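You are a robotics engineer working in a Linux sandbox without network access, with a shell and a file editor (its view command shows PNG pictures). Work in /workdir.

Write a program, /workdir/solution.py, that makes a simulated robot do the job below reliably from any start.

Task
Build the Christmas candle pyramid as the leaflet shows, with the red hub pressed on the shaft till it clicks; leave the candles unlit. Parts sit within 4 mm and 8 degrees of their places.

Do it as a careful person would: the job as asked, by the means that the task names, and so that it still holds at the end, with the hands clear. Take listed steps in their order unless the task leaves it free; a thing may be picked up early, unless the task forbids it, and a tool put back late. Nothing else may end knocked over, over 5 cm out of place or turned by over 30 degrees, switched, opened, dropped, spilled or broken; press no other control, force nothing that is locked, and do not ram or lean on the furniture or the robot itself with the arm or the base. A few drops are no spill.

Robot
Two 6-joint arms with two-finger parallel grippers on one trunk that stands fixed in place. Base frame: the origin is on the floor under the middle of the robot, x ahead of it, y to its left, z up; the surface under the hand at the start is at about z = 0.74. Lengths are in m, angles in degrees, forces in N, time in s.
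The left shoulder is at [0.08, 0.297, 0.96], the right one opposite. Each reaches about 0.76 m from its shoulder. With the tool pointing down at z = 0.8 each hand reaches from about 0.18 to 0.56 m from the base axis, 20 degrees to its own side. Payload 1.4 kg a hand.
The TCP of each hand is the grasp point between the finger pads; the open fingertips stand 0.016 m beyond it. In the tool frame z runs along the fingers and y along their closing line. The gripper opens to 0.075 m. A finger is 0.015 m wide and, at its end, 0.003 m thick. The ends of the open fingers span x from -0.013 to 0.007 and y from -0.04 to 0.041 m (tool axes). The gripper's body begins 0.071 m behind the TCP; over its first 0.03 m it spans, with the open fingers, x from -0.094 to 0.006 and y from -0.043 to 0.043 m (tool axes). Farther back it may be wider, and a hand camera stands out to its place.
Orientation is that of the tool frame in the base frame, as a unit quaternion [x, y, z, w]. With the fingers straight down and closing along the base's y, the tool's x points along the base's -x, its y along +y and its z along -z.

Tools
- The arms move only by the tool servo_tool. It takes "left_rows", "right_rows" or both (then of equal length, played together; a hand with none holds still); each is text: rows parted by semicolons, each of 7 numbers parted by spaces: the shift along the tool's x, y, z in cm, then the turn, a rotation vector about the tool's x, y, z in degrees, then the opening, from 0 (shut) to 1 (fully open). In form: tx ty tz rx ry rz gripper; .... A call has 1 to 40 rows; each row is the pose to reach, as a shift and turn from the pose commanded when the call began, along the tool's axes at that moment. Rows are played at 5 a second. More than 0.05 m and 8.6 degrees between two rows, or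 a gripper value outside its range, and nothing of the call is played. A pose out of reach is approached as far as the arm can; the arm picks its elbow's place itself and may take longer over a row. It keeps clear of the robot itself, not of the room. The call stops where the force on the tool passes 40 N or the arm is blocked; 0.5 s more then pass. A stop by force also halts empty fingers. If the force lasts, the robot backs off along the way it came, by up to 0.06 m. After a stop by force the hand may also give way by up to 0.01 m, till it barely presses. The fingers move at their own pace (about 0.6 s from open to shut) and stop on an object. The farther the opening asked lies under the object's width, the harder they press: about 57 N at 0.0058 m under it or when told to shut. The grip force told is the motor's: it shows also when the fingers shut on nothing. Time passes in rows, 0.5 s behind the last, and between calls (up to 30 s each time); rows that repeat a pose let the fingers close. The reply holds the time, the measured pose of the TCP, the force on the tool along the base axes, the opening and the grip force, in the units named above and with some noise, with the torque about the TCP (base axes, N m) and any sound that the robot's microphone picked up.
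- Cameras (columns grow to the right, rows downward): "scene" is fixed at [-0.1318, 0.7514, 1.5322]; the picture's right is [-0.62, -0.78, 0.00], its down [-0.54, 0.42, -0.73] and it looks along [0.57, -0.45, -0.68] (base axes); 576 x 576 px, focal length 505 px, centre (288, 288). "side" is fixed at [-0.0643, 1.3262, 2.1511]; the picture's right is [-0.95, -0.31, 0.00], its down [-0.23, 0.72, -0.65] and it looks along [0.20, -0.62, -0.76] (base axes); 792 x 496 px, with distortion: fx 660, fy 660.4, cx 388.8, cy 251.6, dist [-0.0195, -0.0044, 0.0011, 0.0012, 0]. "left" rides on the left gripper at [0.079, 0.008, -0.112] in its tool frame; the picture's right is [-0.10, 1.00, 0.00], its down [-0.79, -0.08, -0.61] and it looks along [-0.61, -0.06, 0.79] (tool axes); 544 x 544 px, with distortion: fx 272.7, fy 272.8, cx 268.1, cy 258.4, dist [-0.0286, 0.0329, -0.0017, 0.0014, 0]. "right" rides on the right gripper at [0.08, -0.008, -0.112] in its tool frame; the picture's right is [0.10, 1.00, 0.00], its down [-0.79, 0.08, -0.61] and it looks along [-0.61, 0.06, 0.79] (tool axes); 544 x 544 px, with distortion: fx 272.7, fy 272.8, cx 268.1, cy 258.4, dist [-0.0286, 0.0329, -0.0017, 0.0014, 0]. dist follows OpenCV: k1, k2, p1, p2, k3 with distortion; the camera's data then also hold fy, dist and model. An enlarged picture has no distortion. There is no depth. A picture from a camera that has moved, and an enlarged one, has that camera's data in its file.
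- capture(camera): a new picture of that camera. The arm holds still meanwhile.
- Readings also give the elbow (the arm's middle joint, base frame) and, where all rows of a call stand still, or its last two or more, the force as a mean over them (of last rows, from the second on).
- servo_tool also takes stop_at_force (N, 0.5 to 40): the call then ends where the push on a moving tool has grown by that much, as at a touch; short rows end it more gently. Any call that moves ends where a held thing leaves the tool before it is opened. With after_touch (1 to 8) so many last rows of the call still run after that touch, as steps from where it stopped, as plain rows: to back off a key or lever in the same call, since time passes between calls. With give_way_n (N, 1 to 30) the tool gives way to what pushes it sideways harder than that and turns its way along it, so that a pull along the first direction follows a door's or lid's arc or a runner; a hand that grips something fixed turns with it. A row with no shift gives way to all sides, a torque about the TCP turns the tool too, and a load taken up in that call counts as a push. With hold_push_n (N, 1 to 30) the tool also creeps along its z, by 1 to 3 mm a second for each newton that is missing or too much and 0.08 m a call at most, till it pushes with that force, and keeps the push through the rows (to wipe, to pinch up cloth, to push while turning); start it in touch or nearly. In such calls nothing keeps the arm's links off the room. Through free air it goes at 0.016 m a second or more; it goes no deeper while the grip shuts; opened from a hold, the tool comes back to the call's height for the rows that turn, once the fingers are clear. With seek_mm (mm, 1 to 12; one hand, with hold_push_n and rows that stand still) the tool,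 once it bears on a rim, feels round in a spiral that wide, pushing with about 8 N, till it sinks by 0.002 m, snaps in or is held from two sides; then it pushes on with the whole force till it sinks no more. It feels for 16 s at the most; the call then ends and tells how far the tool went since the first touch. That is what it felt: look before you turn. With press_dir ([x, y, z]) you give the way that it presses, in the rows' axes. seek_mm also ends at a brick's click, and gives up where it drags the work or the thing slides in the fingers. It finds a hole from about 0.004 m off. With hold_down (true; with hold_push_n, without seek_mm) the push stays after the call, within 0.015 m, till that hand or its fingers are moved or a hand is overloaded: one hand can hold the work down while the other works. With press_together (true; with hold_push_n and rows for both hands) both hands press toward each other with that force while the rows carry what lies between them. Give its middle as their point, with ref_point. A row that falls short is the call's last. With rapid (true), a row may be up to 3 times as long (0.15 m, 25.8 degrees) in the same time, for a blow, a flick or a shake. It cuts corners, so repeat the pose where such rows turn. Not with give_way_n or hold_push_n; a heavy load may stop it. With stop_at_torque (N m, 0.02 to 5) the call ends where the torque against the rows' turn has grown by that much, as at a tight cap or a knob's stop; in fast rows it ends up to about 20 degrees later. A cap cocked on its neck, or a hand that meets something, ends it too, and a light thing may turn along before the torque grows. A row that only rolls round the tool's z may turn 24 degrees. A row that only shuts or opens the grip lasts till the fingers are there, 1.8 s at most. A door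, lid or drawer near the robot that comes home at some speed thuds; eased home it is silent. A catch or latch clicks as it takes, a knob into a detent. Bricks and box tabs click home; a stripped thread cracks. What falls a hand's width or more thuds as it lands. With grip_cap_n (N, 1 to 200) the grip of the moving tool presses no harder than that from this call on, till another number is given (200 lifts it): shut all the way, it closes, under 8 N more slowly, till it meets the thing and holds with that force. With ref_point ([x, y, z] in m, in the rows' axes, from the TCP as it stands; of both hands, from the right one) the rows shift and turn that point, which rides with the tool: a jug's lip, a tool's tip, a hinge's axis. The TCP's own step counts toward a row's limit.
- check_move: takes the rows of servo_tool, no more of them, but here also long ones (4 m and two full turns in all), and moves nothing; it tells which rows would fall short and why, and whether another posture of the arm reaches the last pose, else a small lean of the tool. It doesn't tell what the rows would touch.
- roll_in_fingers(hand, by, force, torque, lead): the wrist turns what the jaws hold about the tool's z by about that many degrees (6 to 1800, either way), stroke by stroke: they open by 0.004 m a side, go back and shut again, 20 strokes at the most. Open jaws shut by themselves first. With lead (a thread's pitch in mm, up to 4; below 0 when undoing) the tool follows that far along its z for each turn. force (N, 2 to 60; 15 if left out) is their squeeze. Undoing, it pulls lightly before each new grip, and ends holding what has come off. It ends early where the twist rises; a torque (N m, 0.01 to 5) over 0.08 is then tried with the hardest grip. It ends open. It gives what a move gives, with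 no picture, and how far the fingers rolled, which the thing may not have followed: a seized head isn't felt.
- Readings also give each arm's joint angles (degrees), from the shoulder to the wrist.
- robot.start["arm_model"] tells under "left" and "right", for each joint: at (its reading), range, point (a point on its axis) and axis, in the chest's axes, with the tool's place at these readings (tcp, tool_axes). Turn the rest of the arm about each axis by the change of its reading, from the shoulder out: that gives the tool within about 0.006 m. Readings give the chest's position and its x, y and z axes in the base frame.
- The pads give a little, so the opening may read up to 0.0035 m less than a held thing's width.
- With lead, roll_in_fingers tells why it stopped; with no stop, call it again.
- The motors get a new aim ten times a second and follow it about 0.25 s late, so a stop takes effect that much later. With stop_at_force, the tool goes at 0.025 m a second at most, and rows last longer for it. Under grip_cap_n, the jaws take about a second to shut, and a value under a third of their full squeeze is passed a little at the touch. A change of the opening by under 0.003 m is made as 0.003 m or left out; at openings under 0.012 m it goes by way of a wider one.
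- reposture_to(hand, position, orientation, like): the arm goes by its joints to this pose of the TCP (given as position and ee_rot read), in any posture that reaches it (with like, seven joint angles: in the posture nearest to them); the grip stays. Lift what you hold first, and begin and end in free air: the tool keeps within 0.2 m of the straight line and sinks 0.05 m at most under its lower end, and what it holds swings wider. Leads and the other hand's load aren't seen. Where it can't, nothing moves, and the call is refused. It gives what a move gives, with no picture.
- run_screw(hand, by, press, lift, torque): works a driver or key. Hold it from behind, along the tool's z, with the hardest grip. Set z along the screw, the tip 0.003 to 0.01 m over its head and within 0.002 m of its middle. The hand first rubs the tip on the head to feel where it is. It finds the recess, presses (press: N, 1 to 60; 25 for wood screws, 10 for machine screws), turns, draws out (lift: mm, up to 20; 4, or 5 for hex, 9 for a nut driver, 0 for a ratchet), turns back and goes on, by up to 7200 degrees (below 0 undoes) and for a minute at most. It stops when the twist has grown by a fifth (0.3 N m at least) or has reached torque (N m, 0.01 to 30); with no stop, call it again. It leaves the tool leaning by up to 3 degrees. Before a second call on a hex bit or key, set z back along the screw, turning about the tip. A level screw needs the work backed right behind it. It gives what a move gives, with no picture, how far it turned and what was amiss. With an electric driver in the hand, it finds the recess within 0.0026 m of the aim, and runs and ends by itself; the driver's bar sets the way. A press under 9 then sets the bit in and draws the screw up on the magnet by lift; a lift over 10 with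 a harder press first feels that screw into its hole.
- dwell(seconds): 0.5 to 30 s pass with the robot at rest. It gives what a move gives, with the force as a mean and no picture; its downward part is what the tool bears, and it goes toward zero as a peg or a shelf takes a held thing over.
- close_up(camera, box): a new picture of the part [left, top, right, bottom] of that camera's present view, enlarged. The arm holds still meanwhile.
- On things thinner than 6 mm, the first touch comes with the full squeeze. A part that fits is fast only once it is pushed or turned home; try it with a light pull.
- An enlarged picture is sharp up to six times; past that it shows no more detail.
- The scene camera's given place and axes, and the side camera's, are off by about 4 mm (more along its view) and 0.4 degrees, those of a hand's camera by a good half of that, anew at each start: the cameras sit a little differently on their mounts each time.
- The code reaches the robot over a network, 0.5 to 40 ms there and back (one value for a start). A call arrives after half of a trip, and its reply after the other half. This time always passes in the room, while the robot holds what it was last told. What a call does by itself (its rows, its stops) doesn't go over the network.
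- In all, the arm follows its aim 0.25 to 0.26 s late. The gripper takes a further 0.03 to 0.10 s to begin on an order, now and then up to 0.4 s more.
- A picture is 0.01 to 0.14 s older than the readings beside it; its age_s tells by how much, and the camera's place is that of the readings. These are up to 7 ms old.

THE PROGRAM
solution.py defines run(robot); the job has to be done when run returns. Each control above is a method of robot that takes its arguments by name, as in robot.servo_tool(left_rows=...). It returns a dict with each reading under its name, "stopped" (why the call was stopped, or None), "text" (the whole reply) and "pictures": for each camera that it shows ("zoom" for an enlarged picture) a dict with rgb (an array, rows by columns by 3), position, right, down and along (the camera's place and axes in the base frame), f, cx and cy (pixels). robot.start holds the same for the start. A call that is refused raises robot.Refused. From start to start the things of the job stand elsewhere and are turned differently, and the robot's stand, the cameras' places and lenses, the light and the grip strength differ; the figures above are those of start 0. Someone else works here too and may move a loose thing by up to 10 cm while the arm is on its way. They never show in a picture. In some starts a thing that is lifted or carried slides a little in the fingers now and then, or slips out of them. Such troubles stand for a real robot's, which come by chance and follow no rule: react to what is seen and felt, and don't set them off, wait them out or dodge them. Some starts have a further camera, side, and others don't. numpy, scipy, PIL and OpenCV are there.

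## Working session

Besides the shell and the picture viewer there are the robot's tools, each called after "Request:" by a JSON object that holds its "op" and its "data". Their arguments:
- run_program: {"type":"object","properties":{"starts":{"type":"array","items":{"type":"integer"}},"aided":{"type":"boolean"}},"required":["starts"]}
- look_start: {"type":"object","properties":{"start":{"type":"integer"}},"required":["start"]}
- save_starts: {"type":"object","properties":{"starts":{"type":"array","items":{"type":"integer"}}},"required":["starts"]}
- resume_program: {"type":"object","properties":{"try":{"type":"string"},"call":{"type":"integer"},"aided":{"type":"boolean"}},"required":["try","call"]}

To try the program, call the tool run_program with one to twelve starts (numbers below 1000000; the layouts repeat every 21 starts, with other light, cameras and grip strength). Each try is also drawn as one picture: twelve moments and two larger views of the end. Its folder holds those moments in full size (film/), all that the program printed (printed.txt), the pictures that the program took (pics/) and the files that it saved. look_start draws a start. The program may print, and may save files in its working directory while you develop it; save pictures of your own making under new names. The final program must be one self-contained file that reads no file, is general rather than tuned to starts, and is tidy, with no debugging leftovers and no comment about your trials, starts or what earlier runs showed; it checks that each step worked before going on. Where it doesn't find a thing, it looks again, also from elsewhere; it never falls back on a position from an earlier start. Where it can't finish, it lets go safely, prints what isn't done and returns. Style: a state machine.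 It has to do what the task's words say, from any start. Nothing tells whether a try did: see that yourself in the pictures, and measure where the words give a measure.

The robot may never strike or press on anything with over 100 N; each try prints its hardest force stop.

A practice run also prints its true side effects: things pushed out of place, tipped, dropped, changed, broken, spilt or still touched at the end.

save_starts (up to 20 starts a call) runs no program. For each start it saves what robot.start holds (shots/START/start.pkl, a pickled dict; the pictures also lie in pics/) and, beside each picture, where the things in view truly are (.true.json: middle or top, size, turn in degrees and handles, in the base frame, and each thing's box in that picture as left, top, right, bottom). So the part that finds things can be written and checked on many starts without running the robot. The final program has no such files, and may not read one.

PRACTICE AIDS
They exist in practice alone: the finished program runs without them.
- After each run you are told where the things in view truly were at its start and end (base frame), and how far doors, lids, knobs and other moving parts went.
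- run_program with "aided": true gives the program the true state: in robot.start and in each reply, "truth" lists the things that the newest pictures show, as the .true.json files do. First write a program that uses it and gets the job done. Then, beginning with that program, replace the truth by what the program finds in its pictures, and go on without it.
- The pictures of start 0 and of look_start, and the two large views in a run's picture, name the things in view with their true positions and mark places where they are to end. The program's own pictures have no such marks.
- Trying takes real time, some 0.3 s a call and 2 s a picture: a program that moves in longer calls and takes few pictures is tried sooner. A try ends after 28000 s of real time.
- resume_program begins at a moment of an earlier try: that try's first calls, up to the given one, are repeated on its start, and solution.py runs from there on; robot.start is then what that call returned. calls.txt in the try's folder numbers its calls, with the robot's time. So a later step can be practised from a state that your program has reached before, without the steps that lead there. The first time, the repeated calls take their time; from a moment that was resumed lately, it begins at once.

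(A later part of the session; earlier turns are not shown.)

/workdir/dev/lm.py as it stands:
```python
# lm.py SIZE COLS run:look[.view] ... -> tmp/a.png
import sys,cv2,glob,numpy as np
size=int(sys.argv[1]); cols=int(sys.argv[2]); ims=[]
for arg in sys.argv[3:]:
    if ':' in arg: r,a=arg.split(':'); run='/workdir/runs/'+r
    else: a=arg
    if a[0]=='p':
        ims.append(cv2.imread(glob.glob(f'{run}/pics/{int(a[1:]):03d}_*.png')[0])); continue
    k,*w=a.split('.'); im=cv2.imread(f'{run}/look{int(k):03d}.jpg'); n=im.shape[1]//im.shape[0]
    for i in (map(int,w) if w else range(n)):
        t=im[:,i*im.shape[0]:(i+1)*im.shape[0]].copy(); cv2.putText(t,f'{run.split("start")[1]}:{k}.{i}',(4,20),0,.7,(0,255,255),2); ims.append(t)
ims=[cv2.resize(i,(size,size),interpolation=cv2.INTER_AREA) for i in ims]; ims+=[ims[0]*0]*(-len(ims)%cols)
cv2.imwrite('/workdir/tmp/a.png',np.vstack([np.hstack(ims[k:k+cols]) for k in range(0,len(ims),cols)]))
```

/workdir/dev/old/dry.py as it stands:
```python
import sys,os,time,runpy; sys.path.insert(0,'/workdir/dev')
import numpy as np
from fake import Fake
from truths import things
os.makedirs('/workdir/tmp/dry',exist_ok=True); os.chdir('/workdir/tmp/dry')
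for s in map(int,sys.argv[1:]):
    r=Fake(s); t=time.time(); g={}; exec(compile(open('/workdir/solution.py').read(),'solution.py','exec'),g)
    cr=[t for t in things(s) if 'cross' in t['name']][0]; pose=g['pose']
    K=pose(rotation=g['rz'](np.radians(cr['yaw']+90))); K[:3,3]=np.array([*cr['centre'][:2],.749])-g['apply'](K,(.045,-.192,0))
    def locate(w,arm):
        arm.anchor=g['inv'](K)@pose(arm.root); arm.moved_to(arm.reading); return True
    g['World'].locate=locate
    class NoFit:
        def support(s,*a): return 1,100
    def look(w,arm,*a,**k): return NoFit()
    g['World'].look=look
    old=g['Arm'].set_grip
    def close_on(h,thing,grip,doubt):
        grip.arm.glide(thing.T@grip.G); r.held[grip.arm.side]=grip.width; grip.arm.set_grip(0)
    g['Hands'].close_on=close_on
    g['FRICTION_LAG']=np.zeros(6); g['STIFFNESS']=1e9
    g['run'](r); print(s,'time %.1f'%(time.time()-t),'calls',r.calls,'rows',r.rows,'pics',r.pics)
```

```bash
cd /workdir && grep -v "hover\|confirm\|lag\|settle" runs/038_start97/dev.txt | cut -c1-170 | head -44; rm -f tmp/a.png;  python3 dev/lm.py 400 4 038_start97:2.1 3.0 3.1 4.1 5.1 6.1 7.1 8.1 && ls tmp/a.png
```

```text
== choose call 928 cpu 1
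== plan call 928 cpu 1
   route paddle 7.2 [('left', 119, array([ 94., -13.,  11.])), ('right', 60, array([35.,  0., 25.]))] turn 0 3.4s
== take call 928 cpu 5
     look 1 tray 0.92/523 | l   1.1  -0.7  -1.4   0.1  -0.2  -0.1 m7
       paddle    0.92/177  -0.1  -0.3   0.0  -1.3   0.0  -0.3 | sd   1.2   1.0   0.9   0.4   0.6   0.5
     look 2 tray 0.95/458 | l   0.1   0.6   0.3   0.0  -0.1  -0.0 m1
       paddle    0.96/171   0.0  -0.3  -0.1   0.0  -0.0   0.0 | sd   1.2   0.9   0.7   0.3   0.5   0.4
   grasp miss [ 1.12 -0.47  1.52] [0.02 0.81 2.2 ]
   width 0.9 2.5
   lifted [ 0.84  0.35 -1.79]
     look 3 tray 0.91/507 | l   0.4  -0.3  -0.4   0.0  -0.1  -0.0 m2
       paddle    0.95/61   -0.7  -0.5  -0.8  -0.1  -0.4   0.3 | sd   1.1   1.2   4.3   0.3   2.9   0.7
   twin [3.13 3.49]
== plan call 940 cpu 6
   route paddle 9.1 [('left', 119, array([ 93., -14.,  10.])), ('right', 60, array([35.,  0., 25.]))] turn 0 0.3s
== hand_over call 940 cpu 6
     look 4 tray 0.93/732 | l  -2.4  -1.1  -0.6  -0.1  -0.1  -0.4 m12
       paddle    0.98/61   -0.1   0.1  -0.2  -0.1  -0.1  -0.1 | sd   1.4   1.2   5.7   0.3   3.7   0.7
   twin [3.26 2.97]
     look 5 tray 0.98/643 | r  -0.9  -0.6  -0.4  -0.0   0.0  -0.1 m3
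       paddle    0.82/160   1.3   1.3   0.3   0.0  -0.1  -0.5 | sd   1.7   0.3   0.5   0.4   0.4   0.2
     look 6 tray 0.98/623 | r  -0.3   0.1   0.2   0.1  -0.1   0.0 m3
       paddle    0.87/174  -1.3  -0.0   0.3  -0.2  -0.1   0.2 | sd   1.1   0.3   0.4   0.3   0.3   0.2
   grasp miss [-1.13 -0.8   1.55] [-0.74 -0.07  2.99]
   width 9.0 10.3
     look 7 tray 0.97/624 | r   0.0  -0.2  -0.3   0.0  -0.0  -0.0 m2
       paddle    0.92/190   0.0   0.5   0.8  -0.2   0.3   0.6 | sd   0.5   0.2   0.9   0.2   0.2   0.4
   twin [5.04 4.25]
== plan call 957 cpu 7
   route paddle 11.1 [] turn 0 0.0s
== put call 957 cpu 7
   put right lean 60 [-15.84  -3.27 178.38] 11.1
   eyes 2 [array([ 0.97,  0.16, -0.17]), array([ 0.23, -0.76, -0.6 ])] 0.3442407969909414
     look 8 tray 0.78/382 | r  -0.1   0.9   0.7   0.2  -0.0   0.0 m1 | l   1.2   0.6   1.1   0.1  -0.2   0.1 m5
       paddle    0.89/403   0.2   0.1  -0.4  -0.0  -0.1   0.2 | sd   0.3   0.3   0.5   0.3   0.2   0.5
       hub       0.91/334   0.3   0.2  -0.1   0.1  -0.3   0.0 | sd   0.6   0.4   0.3   0.5   0.6   0.7
       turntable 0.90/88   -0.1  -0.1  -0.1   0.2   0.2   0.8 | sd   0.4   0.5   0.3   0.2   0.3   1.6
       base      0.75/60   -0.9   0.1  -0.0  -0.0  -0.0  -0.0 | sd   0.3   0.5   0.0   0.0   0.0   0.4
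   twin [6.88 4.33]
   at [  0.81  -2.93 -19.28] [-0.2   0.03  0.82] short [ 0.59 -0.73 -2.73] [-1.63 -0.85  0.18]
     look 9 tray 0.77/203 | r  -0.1   0.4  -0.6   0.0   0.1   0.0 m1 | l   0.1  -0.0   0.1   0.1   0.0   0.0 m2
       paddle    0.77/352   0.1   0.1   0.0  -0.0   0.1  -0.0 | sd   0.3   0.2   0.4   0.2   0.2   0.4
       hub       0.83/270   0.0   0.0   0.0  -0.0   0.0  -0.0 | sd   0.5   0.4   0.3   0.4   0.5   0.6
tmp/a.png
```

```bash
cd /workdir && ls runs/036_start86 | grep -v "look\|ck" ; for r in runs/036_*; do echo "$r: $(awk '/route snowman/{on=1} on&&/route tree/{exit} on&&/facing/{printf "%s(%s) ", $NF,$2} on&&/final/{printf "F%s ", $0}' $r/dev.txt | sed 's/ at \[[^]]*\]//; s/   */ /g' | cut -c1-230)"; done; sed -n '/^def spin_scores/,/^def slid/p' src/e_find.py; grep -n "def respin" -A12 src/e_find.py; grep -n "SPINS" src/*.py
```

```text
calls.txt
dev.txt
end.pkl
film
film.png
log.pkl
pics
printed.txt
solution.py
runs/036_start102: -54(12.0) -152(19.7) -148(13.6) F final [-0.25 0.15 -0.31 0.1 -0.03 -3.97] 
runs/036_start84: 4(2.3) 4(2.9) 4(4.1) 4(4.8) 4(5.4) -132(6.3) -131(6.3) F final [ 0.07 -0.31 -0.23 0.12 0.09 -0.69] 
runs/036_start86: 155(1.9) 157(1.8) 155(1.9) 156(1.4) -161(10.7) -158(12.9) F final [-0.4 -0.04 -0.13 -0.04 0.31 -5.43] 
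runs/036_start87: 59(5.2) 59(5.2) -179(8.7) -178(7.7) F final [-0.02 -0.38 -0.37 0.35 -0.16 -2.77] 
runs/036_start88: -36(4.4) -179(9.3) -175(8.3) F final [ 0.05 -0.61 -0.47 0.2 0.18 -2.21] 
runs/036_start89: 16(4.0) 16(3.2) 16(3.1) 146(3.5) 146(4.6) 14(5.9) -118(2.4) -119(7.5) -111(4.5) -111(11.0) -170(14.0) -170(9.7) F final [ 0.13 -0.25 -0.49 0.22 -0.1 -1.21] 
runs/036_start90: 143(14.4) -151(22.5) -151(12.8) F final [-0.69 0.79 -0.22 0.43 0.27 -1.02] 
runs/036_start92: 116(9.5) -140(18.1) -140(16.3) F final [-0.48 -0.04 -0.26 -0.09 0.03 -1.69] 
runs/036_start95: 179(14.2) -180(23.9) -179(17.5) F final [ 0.11 0.81 -0.23 0.4 -0.17 -2.14] 
runs/036_start97: -180(16.4) -171(23.7) -174(19.1) F final [-0.32 -0.04 -0.24 -0.03 0.04 1.15] 
runs/036_start98: -180(17.2) -151(24.7) -152(15.2) F final [ 0.39 -0.6 -0.29 0.08 -0.22 -0.58] 
runs/036_start99: -104(3.7) -104(5.9) -148(12.2) -150(9.8) F final [-0.22 0.14 -0.51 0.5 -0.2 -0.34] 
def spin_scores(T, spots, views, solids):
    """How well some spots of colour, in the frame T, match the views at each of the SPINS about its z."""
    places, stuff = (np.array(column) for column in zip(*spots))
    points = apply(T @ pose(rotation=rz(SPINS)), places)
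    score = np.zeros(len(SPINS))
    for view in views:
        shown = view.shows(points.reshape(-1, 3), solids).reshape(points.shape[:2])
        match = resemblance(log_colour(view.sample(view.pixels(points)[0])), stuff, (0.3, 0.1, 0.1))
        score += ((match - 0.3) * shown).sum(1)
    return (score + np.roll(score, 1) + np.roll(score, -1)) / 3


def respin(frame, scores):
    """Turns a frame about its z to the best of the SPINS. Returns the scores as seen from there."""
    best = np.argmax(scores - 0.02 * np.abs(SPINS))
    frame.local = frame.local @ pose(rotation=rz(SPINS[best]))
    return np.roll(scores, -best)


def overlap(a, b, depth=2.5 * MM):
    return a.shape.distance(apply(inv(a.T) @ b.T, b.shape.skin[::3])).min() < -depth or (
        a.shape is b.shape and norm(a.middle - b.middle) < 12 * MM)


def refine(frame, views, solids, doubt, reaches, any_spin=True):
    """Fits a frame to views that were kept. Returns the share of its edges that they bear out, and their merit."""
    upright = frame.T[2, 2] > 0.9995 and not frame.shape.flat
    centre = Frame(frame.T @ pose(frame.shape.centre))
    frame.attach(centre)
    free = {centre: spread(doubt, vec(0.05, 0.05, 2) * doubt if upright else 2 * doubt)}
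    if frame.shape.spots and any_spin:
        Fit(views, [frame], solids + [frame], free, reaches[:2])
        respin(frame, spin_scores(frame.T, frame.shape.spots, views, solids + [frame]))
        reaches = reaches[1:]
    share, count = Fit(views, [frame], solids + [frame], free, reaches).support()
    frame.attach(None)
    frame.seen = share, count
    return share * min(1, count / 120), (share - 0.55) * math.sqrt(count) - 0.5 * (frame.T[2, 2] < -0.6)


def twins(frame):
    """Poses with nearly the same outline: a flat part turned over, the squat hub upright at any turn,
    a lying part end for end."""
    shape, poses = frame.shape, []
    if shape.flat:
        poses = [frame.T @ turned(pose(), rx(math.pi), np.median(shape.skin, axis=0))]
    elif shape.symmetry == 6:
        poses = pose(frame.middle - shape.centre if frame.T[2, 2] > 0.9 else frame.middle * (1, 1, 0), rz(np.arange(4) * 15 * DEG))
    elif abs(frame.T[2, 2]) < 0.5:
        poses = shifted(turned(frame.T, rz(math.pi), frame.middle), np.outer((-14, -7, 0, 7, 14), frame.T[:3, 2] * (1, 1, 0)) * MM)
    return [frame] + [Frame(T, None, shape) for T in poses]


def best_fit(frames, views, solids, doubt, reaches):
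    """Refines some frames. Returns the one of most merit and the share of its edges that the views bear out."""
    marks = [refine(frame, views, solids, doubt, reaches) for frame in frames]
    k = np.argmax([merit for _, merit in marks])
    return frames[k], marks[k][0]


def slid_poses(thing, views, rng, count=14):
199:def respin(frame, scores):
200-    """Turns a frame about its z to the best of the SPINS. Returns the scores as seen from there."""
201-    best = np.argmax(scores - 0.02 * np.abs(SPINS))
202-    frame.local = frame.local @ pose(rotation=rz(SPINS[best]))
203-    return np.roll(scores, -best)
204-
205-
206-def overlap(a, b, depth=2.5 * MM):
207-    return a.shape.distance(apply(inv(a.T) @ b.T, b.shape.skin[::3])).min() < -depth or (
208-        a.shape is b.shape and norm(a.middle - b.middle) < 12 * MM)
209-
210-
211-def refine(frame, views, solids, doubt, reaches, any_spin=True):
src/e_find.py:7:SPINS = wrap(np.arange(180) * 2 * DEG)
src/e_find.py:188:    """How well some spots of colour, in the frame T, match the views at each of the SPINS about its z."""
src/e_find.py:190:    points = apply(T @ pose(rotation=rz(SPINS)), places)
src/e_find.py:191:    score = np.zeros(len(SPINS))
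src/e_find.py:200:    """Turns a frame about its z to the best of the SPINS. Returns the scores as seen from there."""
src/e_find.py:201:    best = np.argmax(scores - 0.02 * np.abs(SPINS))
src/e_find.py:202:    frame.local = frame.local @ pose(rotation=rz(SPINS[best]))
src/h_world.py:95:        self.covariance, self.facing, self.misses = spread(1.5, 1.5), np.zeros(len(SPINS)), []
```

```bash
cd /workdir && ls && ls src dev && wc -l src/* && cat dev/mk.sh && cat dev/all.sh
```

```text
__pycache__
dev
pics
runs
shots
solution.py
src
start0
tmp
dev:
all.sh
base.py
calls.py
cq.py
cq2.py
d.sh
dims.py
dry.py
e1.py
e2.py
e3.py
e4.py
e5.py
ed.py
expG.py
expH.py
fake.py
fr.py
fr2.py
gapsr.py
glances.py
holds.py
hook.py
jq.py
lifts.py
lk.py
lm.py
logs.py
meet.py
mk.sh
mm.py
mont.py
o1.py
off.py
old
ortho.py
proj.py
q.py
q2.py
reach_list.py
rec.py
replay.py
sv.py
t1.py
t2.py
t3.py
t4.py
t5.py
t6.py
t7.py
t8.py
t9.py
top.py
truths.py
why.py
world.py
x_settle.py
zoom.py

src:
a_geo.py
b_shape.py
c_parts.py
d_see.py
e_find.py
f_arm.py
g_plan.py
h_world.py
i_grips.py
j_hands.py
k_job.py
   186 src/a_geo.py
   213 src/b_shape.py
   118 src/c_parts.py
   321 src/d_see.py
   279 src/e_find.py
   266 src/f_arm.py
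   156 src/g_plan.py
   401 src/h_world.py
   294 src/i_grips.py
   392 src/j_hands.py
   330 src/k_job.py
  2956 total
#!/bin/bash
# dev build: sources, hooks and extra lines; mk.sh [-s STOP] [-r RUN CALL] [files]
cd /workdir; X=""
while [[ $1 == -* ]]; do case $1 in
 -s) X+="STOP_AT='$2'"$'\n'; shift 2;;
 -r) X+=$(python3 - <<P
import pickle,base64,glob
c=pickle.load(open(glob.glob('runs/$2*/ck%04d.pkl'%$3)[0],'rb')); c['pictures']={s:dict(a['lens']) for s,a in zip(('left','right'),c['arms'])}
print('RESUME=%r'%base64.b64encode(pickle.dumps(c)))
P
)$'\n'; shift 3;;
esac; done
(cat src/*.py dev/rec.py dev/hook.py; echo "$X"; cat /dev/null "$@") > solution.py; python3 -m py_compile solution.py
#!/bin/bash
cd /workdir/dev; export OMP_NUM_THREADS=1 OPENBLAS_NUM_THREADS=1
(python3 dry.py ${A:-0 2 4 6 8 10 12 14 16 18 20} > ../tmp/o1 2>&1 & python3 dry.py ${B:-1 3 5 7 9 11 13 15 17 19} > ../tmp/o2 2>&1; wait); sort -n ../tmp/o1 ../tmp/o2 | cut -c1-190
```

```bash
cd /workdir && cat src/k_job*
```

```text
# ---------------------------------------------------------------------------------------------
# The job as a state machine. Each state is a method that returns the next state.
# ---------------------------------------------------------------------------------------------

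Step = collections.namedtuple('Step', 'name seats pivot')
LOOSELY = vec(2.3, 2.3, 1.4, 1.8, 1.8, 1.8)
MOST_STATES, MOST_TROUBLES, MOST_TROUBLES_IN_A_ROW = 700, 40, 9


class Job:
    def __init__(self, robot):
        self.robot, self.world = robot, World(robot)
        self.hands = Hands(self.world)
        self.base, self.turntable, self.snowman, self.cross, self.hub = (
            self.world.named(name)[0] for name in ('base', 'turntable', 'snowman', 'cross', 'hub'))
        base, turntable = self.base, self.turntable

        def seats(carrier, radius, angles, z, *sizes):
            return [Seat(carrier, pose(polar(radius * MM, angle * DEG, z * MM), rz(angle * DEG)), *sizes) for angle in angles]

        self.steps = [Step('turntable', seats(base, 0, [0], 6, 12), None),
                      Step('snowman', seats(turntable, 35, [180], 16, 7), turntable),
                      Step('tree', seats(turntable, 35, [60, -60], 16, 7), turntable),
                      Step('pillar', seats(base, 73.5, [45, -45, 135, -135], 8, 10), None),
                      Step('cross', seats(base, 0, [0], 133, 12, 2, 56), None),
                      Step('candle', seats(base, 85, [0, 90, -90, 180], 6, 12), base),
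                      Step('hub', seats(turntable, 0, [30], 165, 15, 6), turntable),
                      Step('paddle', seats(self.hub, 19, range(0, 360, 60), 7, 13), turntable)]
        self.step, self.route, self.trouble, self.motion = None, NO_ROUTE, None, None
        self.shaken, self.heading, self.most_seated = False, None, 0
        self.tries, self.troubles, self.surveys = collections.Counter(), 0, 0

    def run(self, state=None):
        state = state or self.survey
        for _ in range(MOST_STATES):
            log('==', state.__name__, 'call', self.robot.n, 'cpu %.0f' % time.process_time())
            try:
                state = state()
            except Exception as trouble:
                log('!! trouble', repr(trouble), '' if isinstance(trouble, (Blocked, Lost)) else __import__('traceback').format_exc())
                self.trouble, self.troubles, self.shaken = trouble, self.troubles + 1, self.shaken or not isinstance(trouble, NoWay)
                state = self.recover if self.troubles < MOST_TROUBLES and self.may('recover', MOST_TROUBLES_IN_A_ROW) else None
            if state is None:
                break
        self.finish()

    def may(self, what, most):
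        """Counts a try at something since the last part was seated. Returns whether it is allowed."""
        self.tries[what] += 1
        return self.tries[what] <= most

    def free_seats(self, step):
        return [seat for seat in step.seats if not any(part.seat is seat for part in self.world.parts)]

    # ----- finding the parts

    def survey(self):
        """Looks over the whole kit, checks what is known of each part and searches for the others."""
        world, views = self.world, []
        left, right = world.arms
        if not world.things:
            right.glide(right.stand @ pose((0.27, -0.22, 1.02), tool_axes(0, 0)), 30 * MM)
        for arm in world.arms:
            if arm.gain is None and arm is right:
                right.anchor = left.stand @ pose(right.root)
                right.moved_to(right.reading)
            if arm.gain is None:
                world.find_tray(arm)
            else:
                arm.forget()
            stations = [(spot + world.rng.normal(0, 0.015, 2) * bool(self.surveys), slant + world.rng.normal(0, 0.15, 2) * bool(self.surveys), spin)
                        for spot, slant, spin in STATIONS[arm.side]]
            taken = world.tour(arm, stations, 0.35)
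            if len(taken) < len(stations):
                world.find_tray(arm)
                taken = world.tour(arm, stations, 0.35)
            views += taken
        unchecked = [thing for thing in world.things if not world.holder(thing)]
        for _ in range(4):
            for thing in sorted(unchecked, key=lambda thing: len(thing.chain())):
                if all(part.known for part in thing.chain()):
                    unchecked.remove(thing)
                    self.check(thing, views)
            self.search_seats(views)
            if len(world.things) == len(world.parts) and not unchecked:
                break
            world.find(views, *WHOLE_KIT)
        self.shaken = False
        self.surveys += 1
        return self.survey if len(world.things) < len(world.parts) and self.may('search', 1) else self.choose

    def check(self, thing, views):
        """What has been built is given up only after a closer look. While it sits, it stays where it was measured."""
        def sits():
            return not thing.seat or self.fixed(thing) or thing.seat.takes(thing, LOOSELY)

        if thing is self.turntable and thing.seat:
            self.world.find_turn(thing, self.hub, views)
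        measured = thing.local
        shown = self.world.confirm(thing, thing.T, views, True)
        if not (shown and sits()) and (thing.seat or len(self.world.riders(thing)) > 1):
            shown = self.hands.examine(thing)
            log('   examined', thing.kind.name, shown, thing.seat and thing.seat.miss(thing) / vec(MM, MM, MM, DEG, DEG, DEG))
        elif thing.seat:
            thing.local = measured
        if not shown:
            thing.lose()
        elif not sits():
            thing.unseat()

    def fixed(self, thing):
        """Whether later parts sit on the thing, and so show that it sits well, or shut it in."""
        if thing.kind.name in ('pillar', 'tree', 'snowman'):
            return bool(self.cross.seat)
        return thing in (self.turntable, self.cross, self.hub) and self.hub.fast or len(self.world.riders(thing)) > 1

    def search_seats(self, views):
        """A part that has slipped from the fingers may have fallen into its place."""
        for step in self.steps:
            for seat in self.free_seats(step):
                if not (seat.carrier.seat or seat.carrier is self.base and self.base.known):
                    continue
                loose = [part for part in self.world.named(step.name) if not part.parent]
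                part = next((part for part in loose if part.known and seat.takes(part, LOOSELY)), None) or next(
                    (part for part in loose if not part.known), None)
                known = part and part.known
                if known or part and self.world.confirm(part, seat.T, views, False, 0.42):
                    shown = self.hands.examine(part)
                    part.known = shown or known
                    if shown:
                        part.attach(seat.carrier, part.covariance)
                        part.seat = seat
                        if not (seat.takes(part, 1.15) or self.fixed(part) and seat.takes(part, vec(2, 2, 1.2, 2, 2, 99))):
                            part.unseat()

    # ----- the leaflet's steps

    def choose(self):
        """Takes up the first step that isn't done."""
        world, base = self.world, self.base
        seated = sum(bool(part.seat) for part in world.parts)
        if seated > self.most_seated:
            self.most_seated, self.tries = seated, collections.Counter()
            for arm in world.arms:
                arm.shyness /= 2
        if self.shaken:
            return self.survey
        self.step = next((step for step in self.steps if self.free_seats(step)), None)
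        if self.hub.seat and not self.hub.fast:
            return self.press
        if self.step is None:
            return self.inspect
        if self.step.name not in ('hub', 'paddle') and not self.tries['turn'] and not world.loads() and base.known:
            twist = 0 if self.heading is None else wrap(yaw_of(base.T) - self.heading)
            if abs(twist) > 12 * DEG and self.may('turn back', 3):
                self.motion = base, -twist, np.zeros(3)
                return self.steer
            if base.T[0, 3] > 18 * MM and self.may('shift', 2):
                self.motion = base, 0.0, vec(0, np.clip(base.T[1, 3], -20 * MM, 20 * MM), 0) - base.T[:3, 3] * (1, 1, 0)
                return self.steer
        return self.plan

    def router(self, tight=False):
        """Parts that lie on the base come first, and so do seats at the back, as the parts in front would be in the way."""
        world, step = self.world, self.step
        things = [thing for thing in world.named(step.name) if thing.known and not thing.seat]
        if not things or not all(part.known for part in step.seats[0].carrier.chain()):
            raise NoWay('not in sight: ' + ', '.join(part.kind.name for part in world.parts if not part.known))
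        things = ([thing for thing in things if world.holder(thing)]
                  or [thing for thing in things if norm((thing.middle - self.base.middle)[:2]) < 100 * MM and thing.failures < 4]
                  or [thing for thing in things if not buried(world, thing)] or things)
        seats = self.free_seats(step)
        if step.name in ('pillar', 'tree'):
            farthest = max(seat.T[0, 3] for seat in seats)
            seats = [seat for seat in seats if seat.T[0, 3] > farthest - 40 * MM]
        return Router(world, things, seats[:1] if step.name == 'candle' else seats, step.pivot or self.base, self.route, tight)

    def turns(self):
        """The turns of the step's pivot that are worth a thought."""
        span = 0 if not self.step.pivot else 90 if self.step.pivot is self.base else 45 if self.step.name == 'hub' else 180
        return [turn * DEG for turn in range(15 - span, span, 15) if turn]

    def plan(self):
        """Chooses how the next part gets to its seat. The longer that takes, the less it asks of a route."""
        world, step = self.world, self.step
        if step.name == 'snowman' and self.snowman.known:
            self.hands.study(self.snowman)
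        t0 = time.time()  # dev
        turns, good = self.turns(), GOOD - max(self.tries['pass'] + self.tries['turn'] - 2, 0) * MM
        route = self.router().best(turns, good)
        if not route.score or route.score < 3 * MM and not world.loads():
            tight = self.router(tight=True).best(turns, good)
            route = tight if tight.score > 1.4 * route.score else route
        log('   route', step.name, '%.1f' % (route.score * 1000), [(g.arm.side, round(math.acos(-g.G[2, 2]) / DEG), np.round(apply(g.G, (-.003, 0, .006)) * 1000)) for g in route.grips], 'turn %.0f' % (route.turn / DEG), '%.1fs' % (time.time() - t0))
        if not route.score:
            return self.uncover
        self.route = route
        if route.turn and not (route.grips and (world.loads() or self.router().spoils(route))):
            self.tries['turn'] += 1
            self.motion = step.pivot, route.turn, np.zeros(3)
            return self.steer
        return self.take if not world.holder(route.thing) else self.hand_over if route.grips else self.put

    def uncover(self):
        """A paddle that lies under the fan may come free between two of those that are fitted."""
        turn = 0
        if self.step.name == 'paddle' and not self.world.loads() and self.may('uncover', 4):
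            turn = self.router(tight=True).uncovering(self.turns())
        if not turn:
            raise NoWay('no grip brings the %s to its place' % self.step.name)
        self.motion = self.turntable, turn, np.zeros(3)
        return self.steer

    def steer(self):
        """Turns the rotor or the base, or shifts the base, stroke by stroke."""
        world = self.world
        carrier, turn, shift = self.motion
        handles = world.riders(self.hub) if carrier is self.turntable and self.hub.fast else [carrier]
        handle, grip, share = stroke(world, handles, carrier, turn, shift)
        if not grip:
            raise NoWay('the %s cannot be moved' % carrier.kind.name)
        log('   stroke', carrier.kind.name, handle.kind.name, grip.arm.side, 'lean %.0f' % (math.acos(-grip.G[2, 2]) / DEG), 'at', grip.G[:3, 3] * 1000, '%.0f' % (turn / DEG), shift * 1000, 'share %.2f' % share, '%.1f' % (grip.score * 1000))
        before = carrier.T
        if carrier is self.base and self.heading is None:
            self.heading = yaw_of(before)
        self.hands.steer(handle, carrier, grip, turn * share, shift * share)
        moved = gap(before, carrier.T)
        log('   moved', moved[:3] * 1000, moved[3:] / DEG)
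        self.motion = carrier, turn and turn - moved[5], shift * (1 - share)
        more = abs(self.motion[1]) > 7 * DEG or share < 1 and np.any(shift)
        return self.steer if more and self.may('stroke', 12) else self.plan if world.loads() else self.choose

    def take(self):
        thing, grip = self.route.thing, self.route.grips[0]
        thing.misses.append(grip.G)
        self.hands.take(thing, grip)
        thing.misses.clear()
        return self.plan

    def hand_over(self):
        self.tries['pass'] += 1
        self.hands.hand_over(self.route.thing, self.route.grips[1], self.route.posture)
        return self.plan

    def put(self):
        """The cross slides down the shaft, over its shoulder, before it meets the pillars."""
        thing, guides = self.route.thing, []
        arm = self.world.holder(thing)
        score, seat, T = self.router().seating(0.0)
        log('   put', arm.side, 'lean %.0f' % (math.acos(-T[2, 2]) / DEG), seat.T[:3, 3] * 1000, '%.1f' % (score * 1000))
        if thing is self.cross:
            axes = (inv(self.turntable.T) @ seat.T)[:3, :3]
            guides = [Seat(self.turntable, pose(EZ * z * MM, axes), 8, 5.5) for z in (172, 156)]
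        clicks = arm.clicks
        self.hands.put(arm, guides + [seat], T)
        self.hub.fast |= thing is self.hub and arm.clicks > clicks
        return self.plan if arm.held else self.verify

    def verify(self):
        """A part that doesn't sit well is taken out and put in again."""
        thing = self.route.thing
        if thing is self.snowman:
            self.hands.study(thing)
        if not (thing.fast or thing.seat.takes(thing) or self.hands.examine(thing) and thing.seat.takes(thing, 1.15)) and self.may('again', 4):
            thing.unseat()
        return self.choose

    def press(self):
        grip = pressing_grip(self.world, self.hub)
        if not grip or not self.may('press', 4):
            raise NoWay('the hub cannot be pressed home')
        clicks = grip.arm.clicks
        try:
            self.hands.press(self.hub, grip)
        finally:
            self.hub.fast = grip.arm.clicks > clicks
        self.hub.fast |= self.tries['press'] > 1 and self.hub.seat.miss(self.hub)[2] > -0.7 * MM
        if self.hub.fast:
            self.hub.local = inv(self.turntable.T) @ self.hub.seat.goal(self.hub)
        return self.choose

    def inspect(self):
        """Brings the snowman to the front and looks everything over once more."""
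        turn = -yaw_of(self.turntable.local)
        if abs(turn) > 5 * DEG and self.may('front', 3):
            self.motion = self.turntable, turn, np.zeros(3)
            return self.steer
        return self.survey if self.may('inspect', 1) else None

    # ----- troubles and the end

    def recover(self):
        """Frees the hands. A part that is still in one is kept, unless it can't be made out or fails again and again."""
        self.hands.get_free(self.trouble)
        if self.route.thing:
            self.route.thing.failures += 1
        for arm in self.world.arms:
            if arm.held:
                if not self.hands.regain(arm) or not arm.held.failures % 4:
                    return self.lay_down
                if not isinstance(self.trouble, Lost) or self.trouble.thing is arm.held:
                    return self.plan
        return self.survey

    def lay_down(self):
        self.hands.lay_down(next(arm for arm in self.world.arms if arm.held))
        return self.survey

    def finish(self):
        """Empties the hands, takes them away and tells what isn't done."""
        for arm in self.world.arms:
            if arm.held:
                    self.hands.lay_down(arm)
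            for arm in self.world.arms:
                arm.held = None
            self.hands.get_free(self.trouble)
        for arm in self.world.arms:
                self.world.park(arm)
        undone = ['%s (%d)' % (step.name, len(self.free_seats(step))) for step in self.steps if self.free_seats(step)]
        undone += ['pressing the hub'] * (not self.hub.fast)
        print('Not done: %s. Last trouble: %s.' % (', '.join(undone), self.trouble) if undone else 'The pyramid is built.')


def run(robot):
    Job(robot).run()
```

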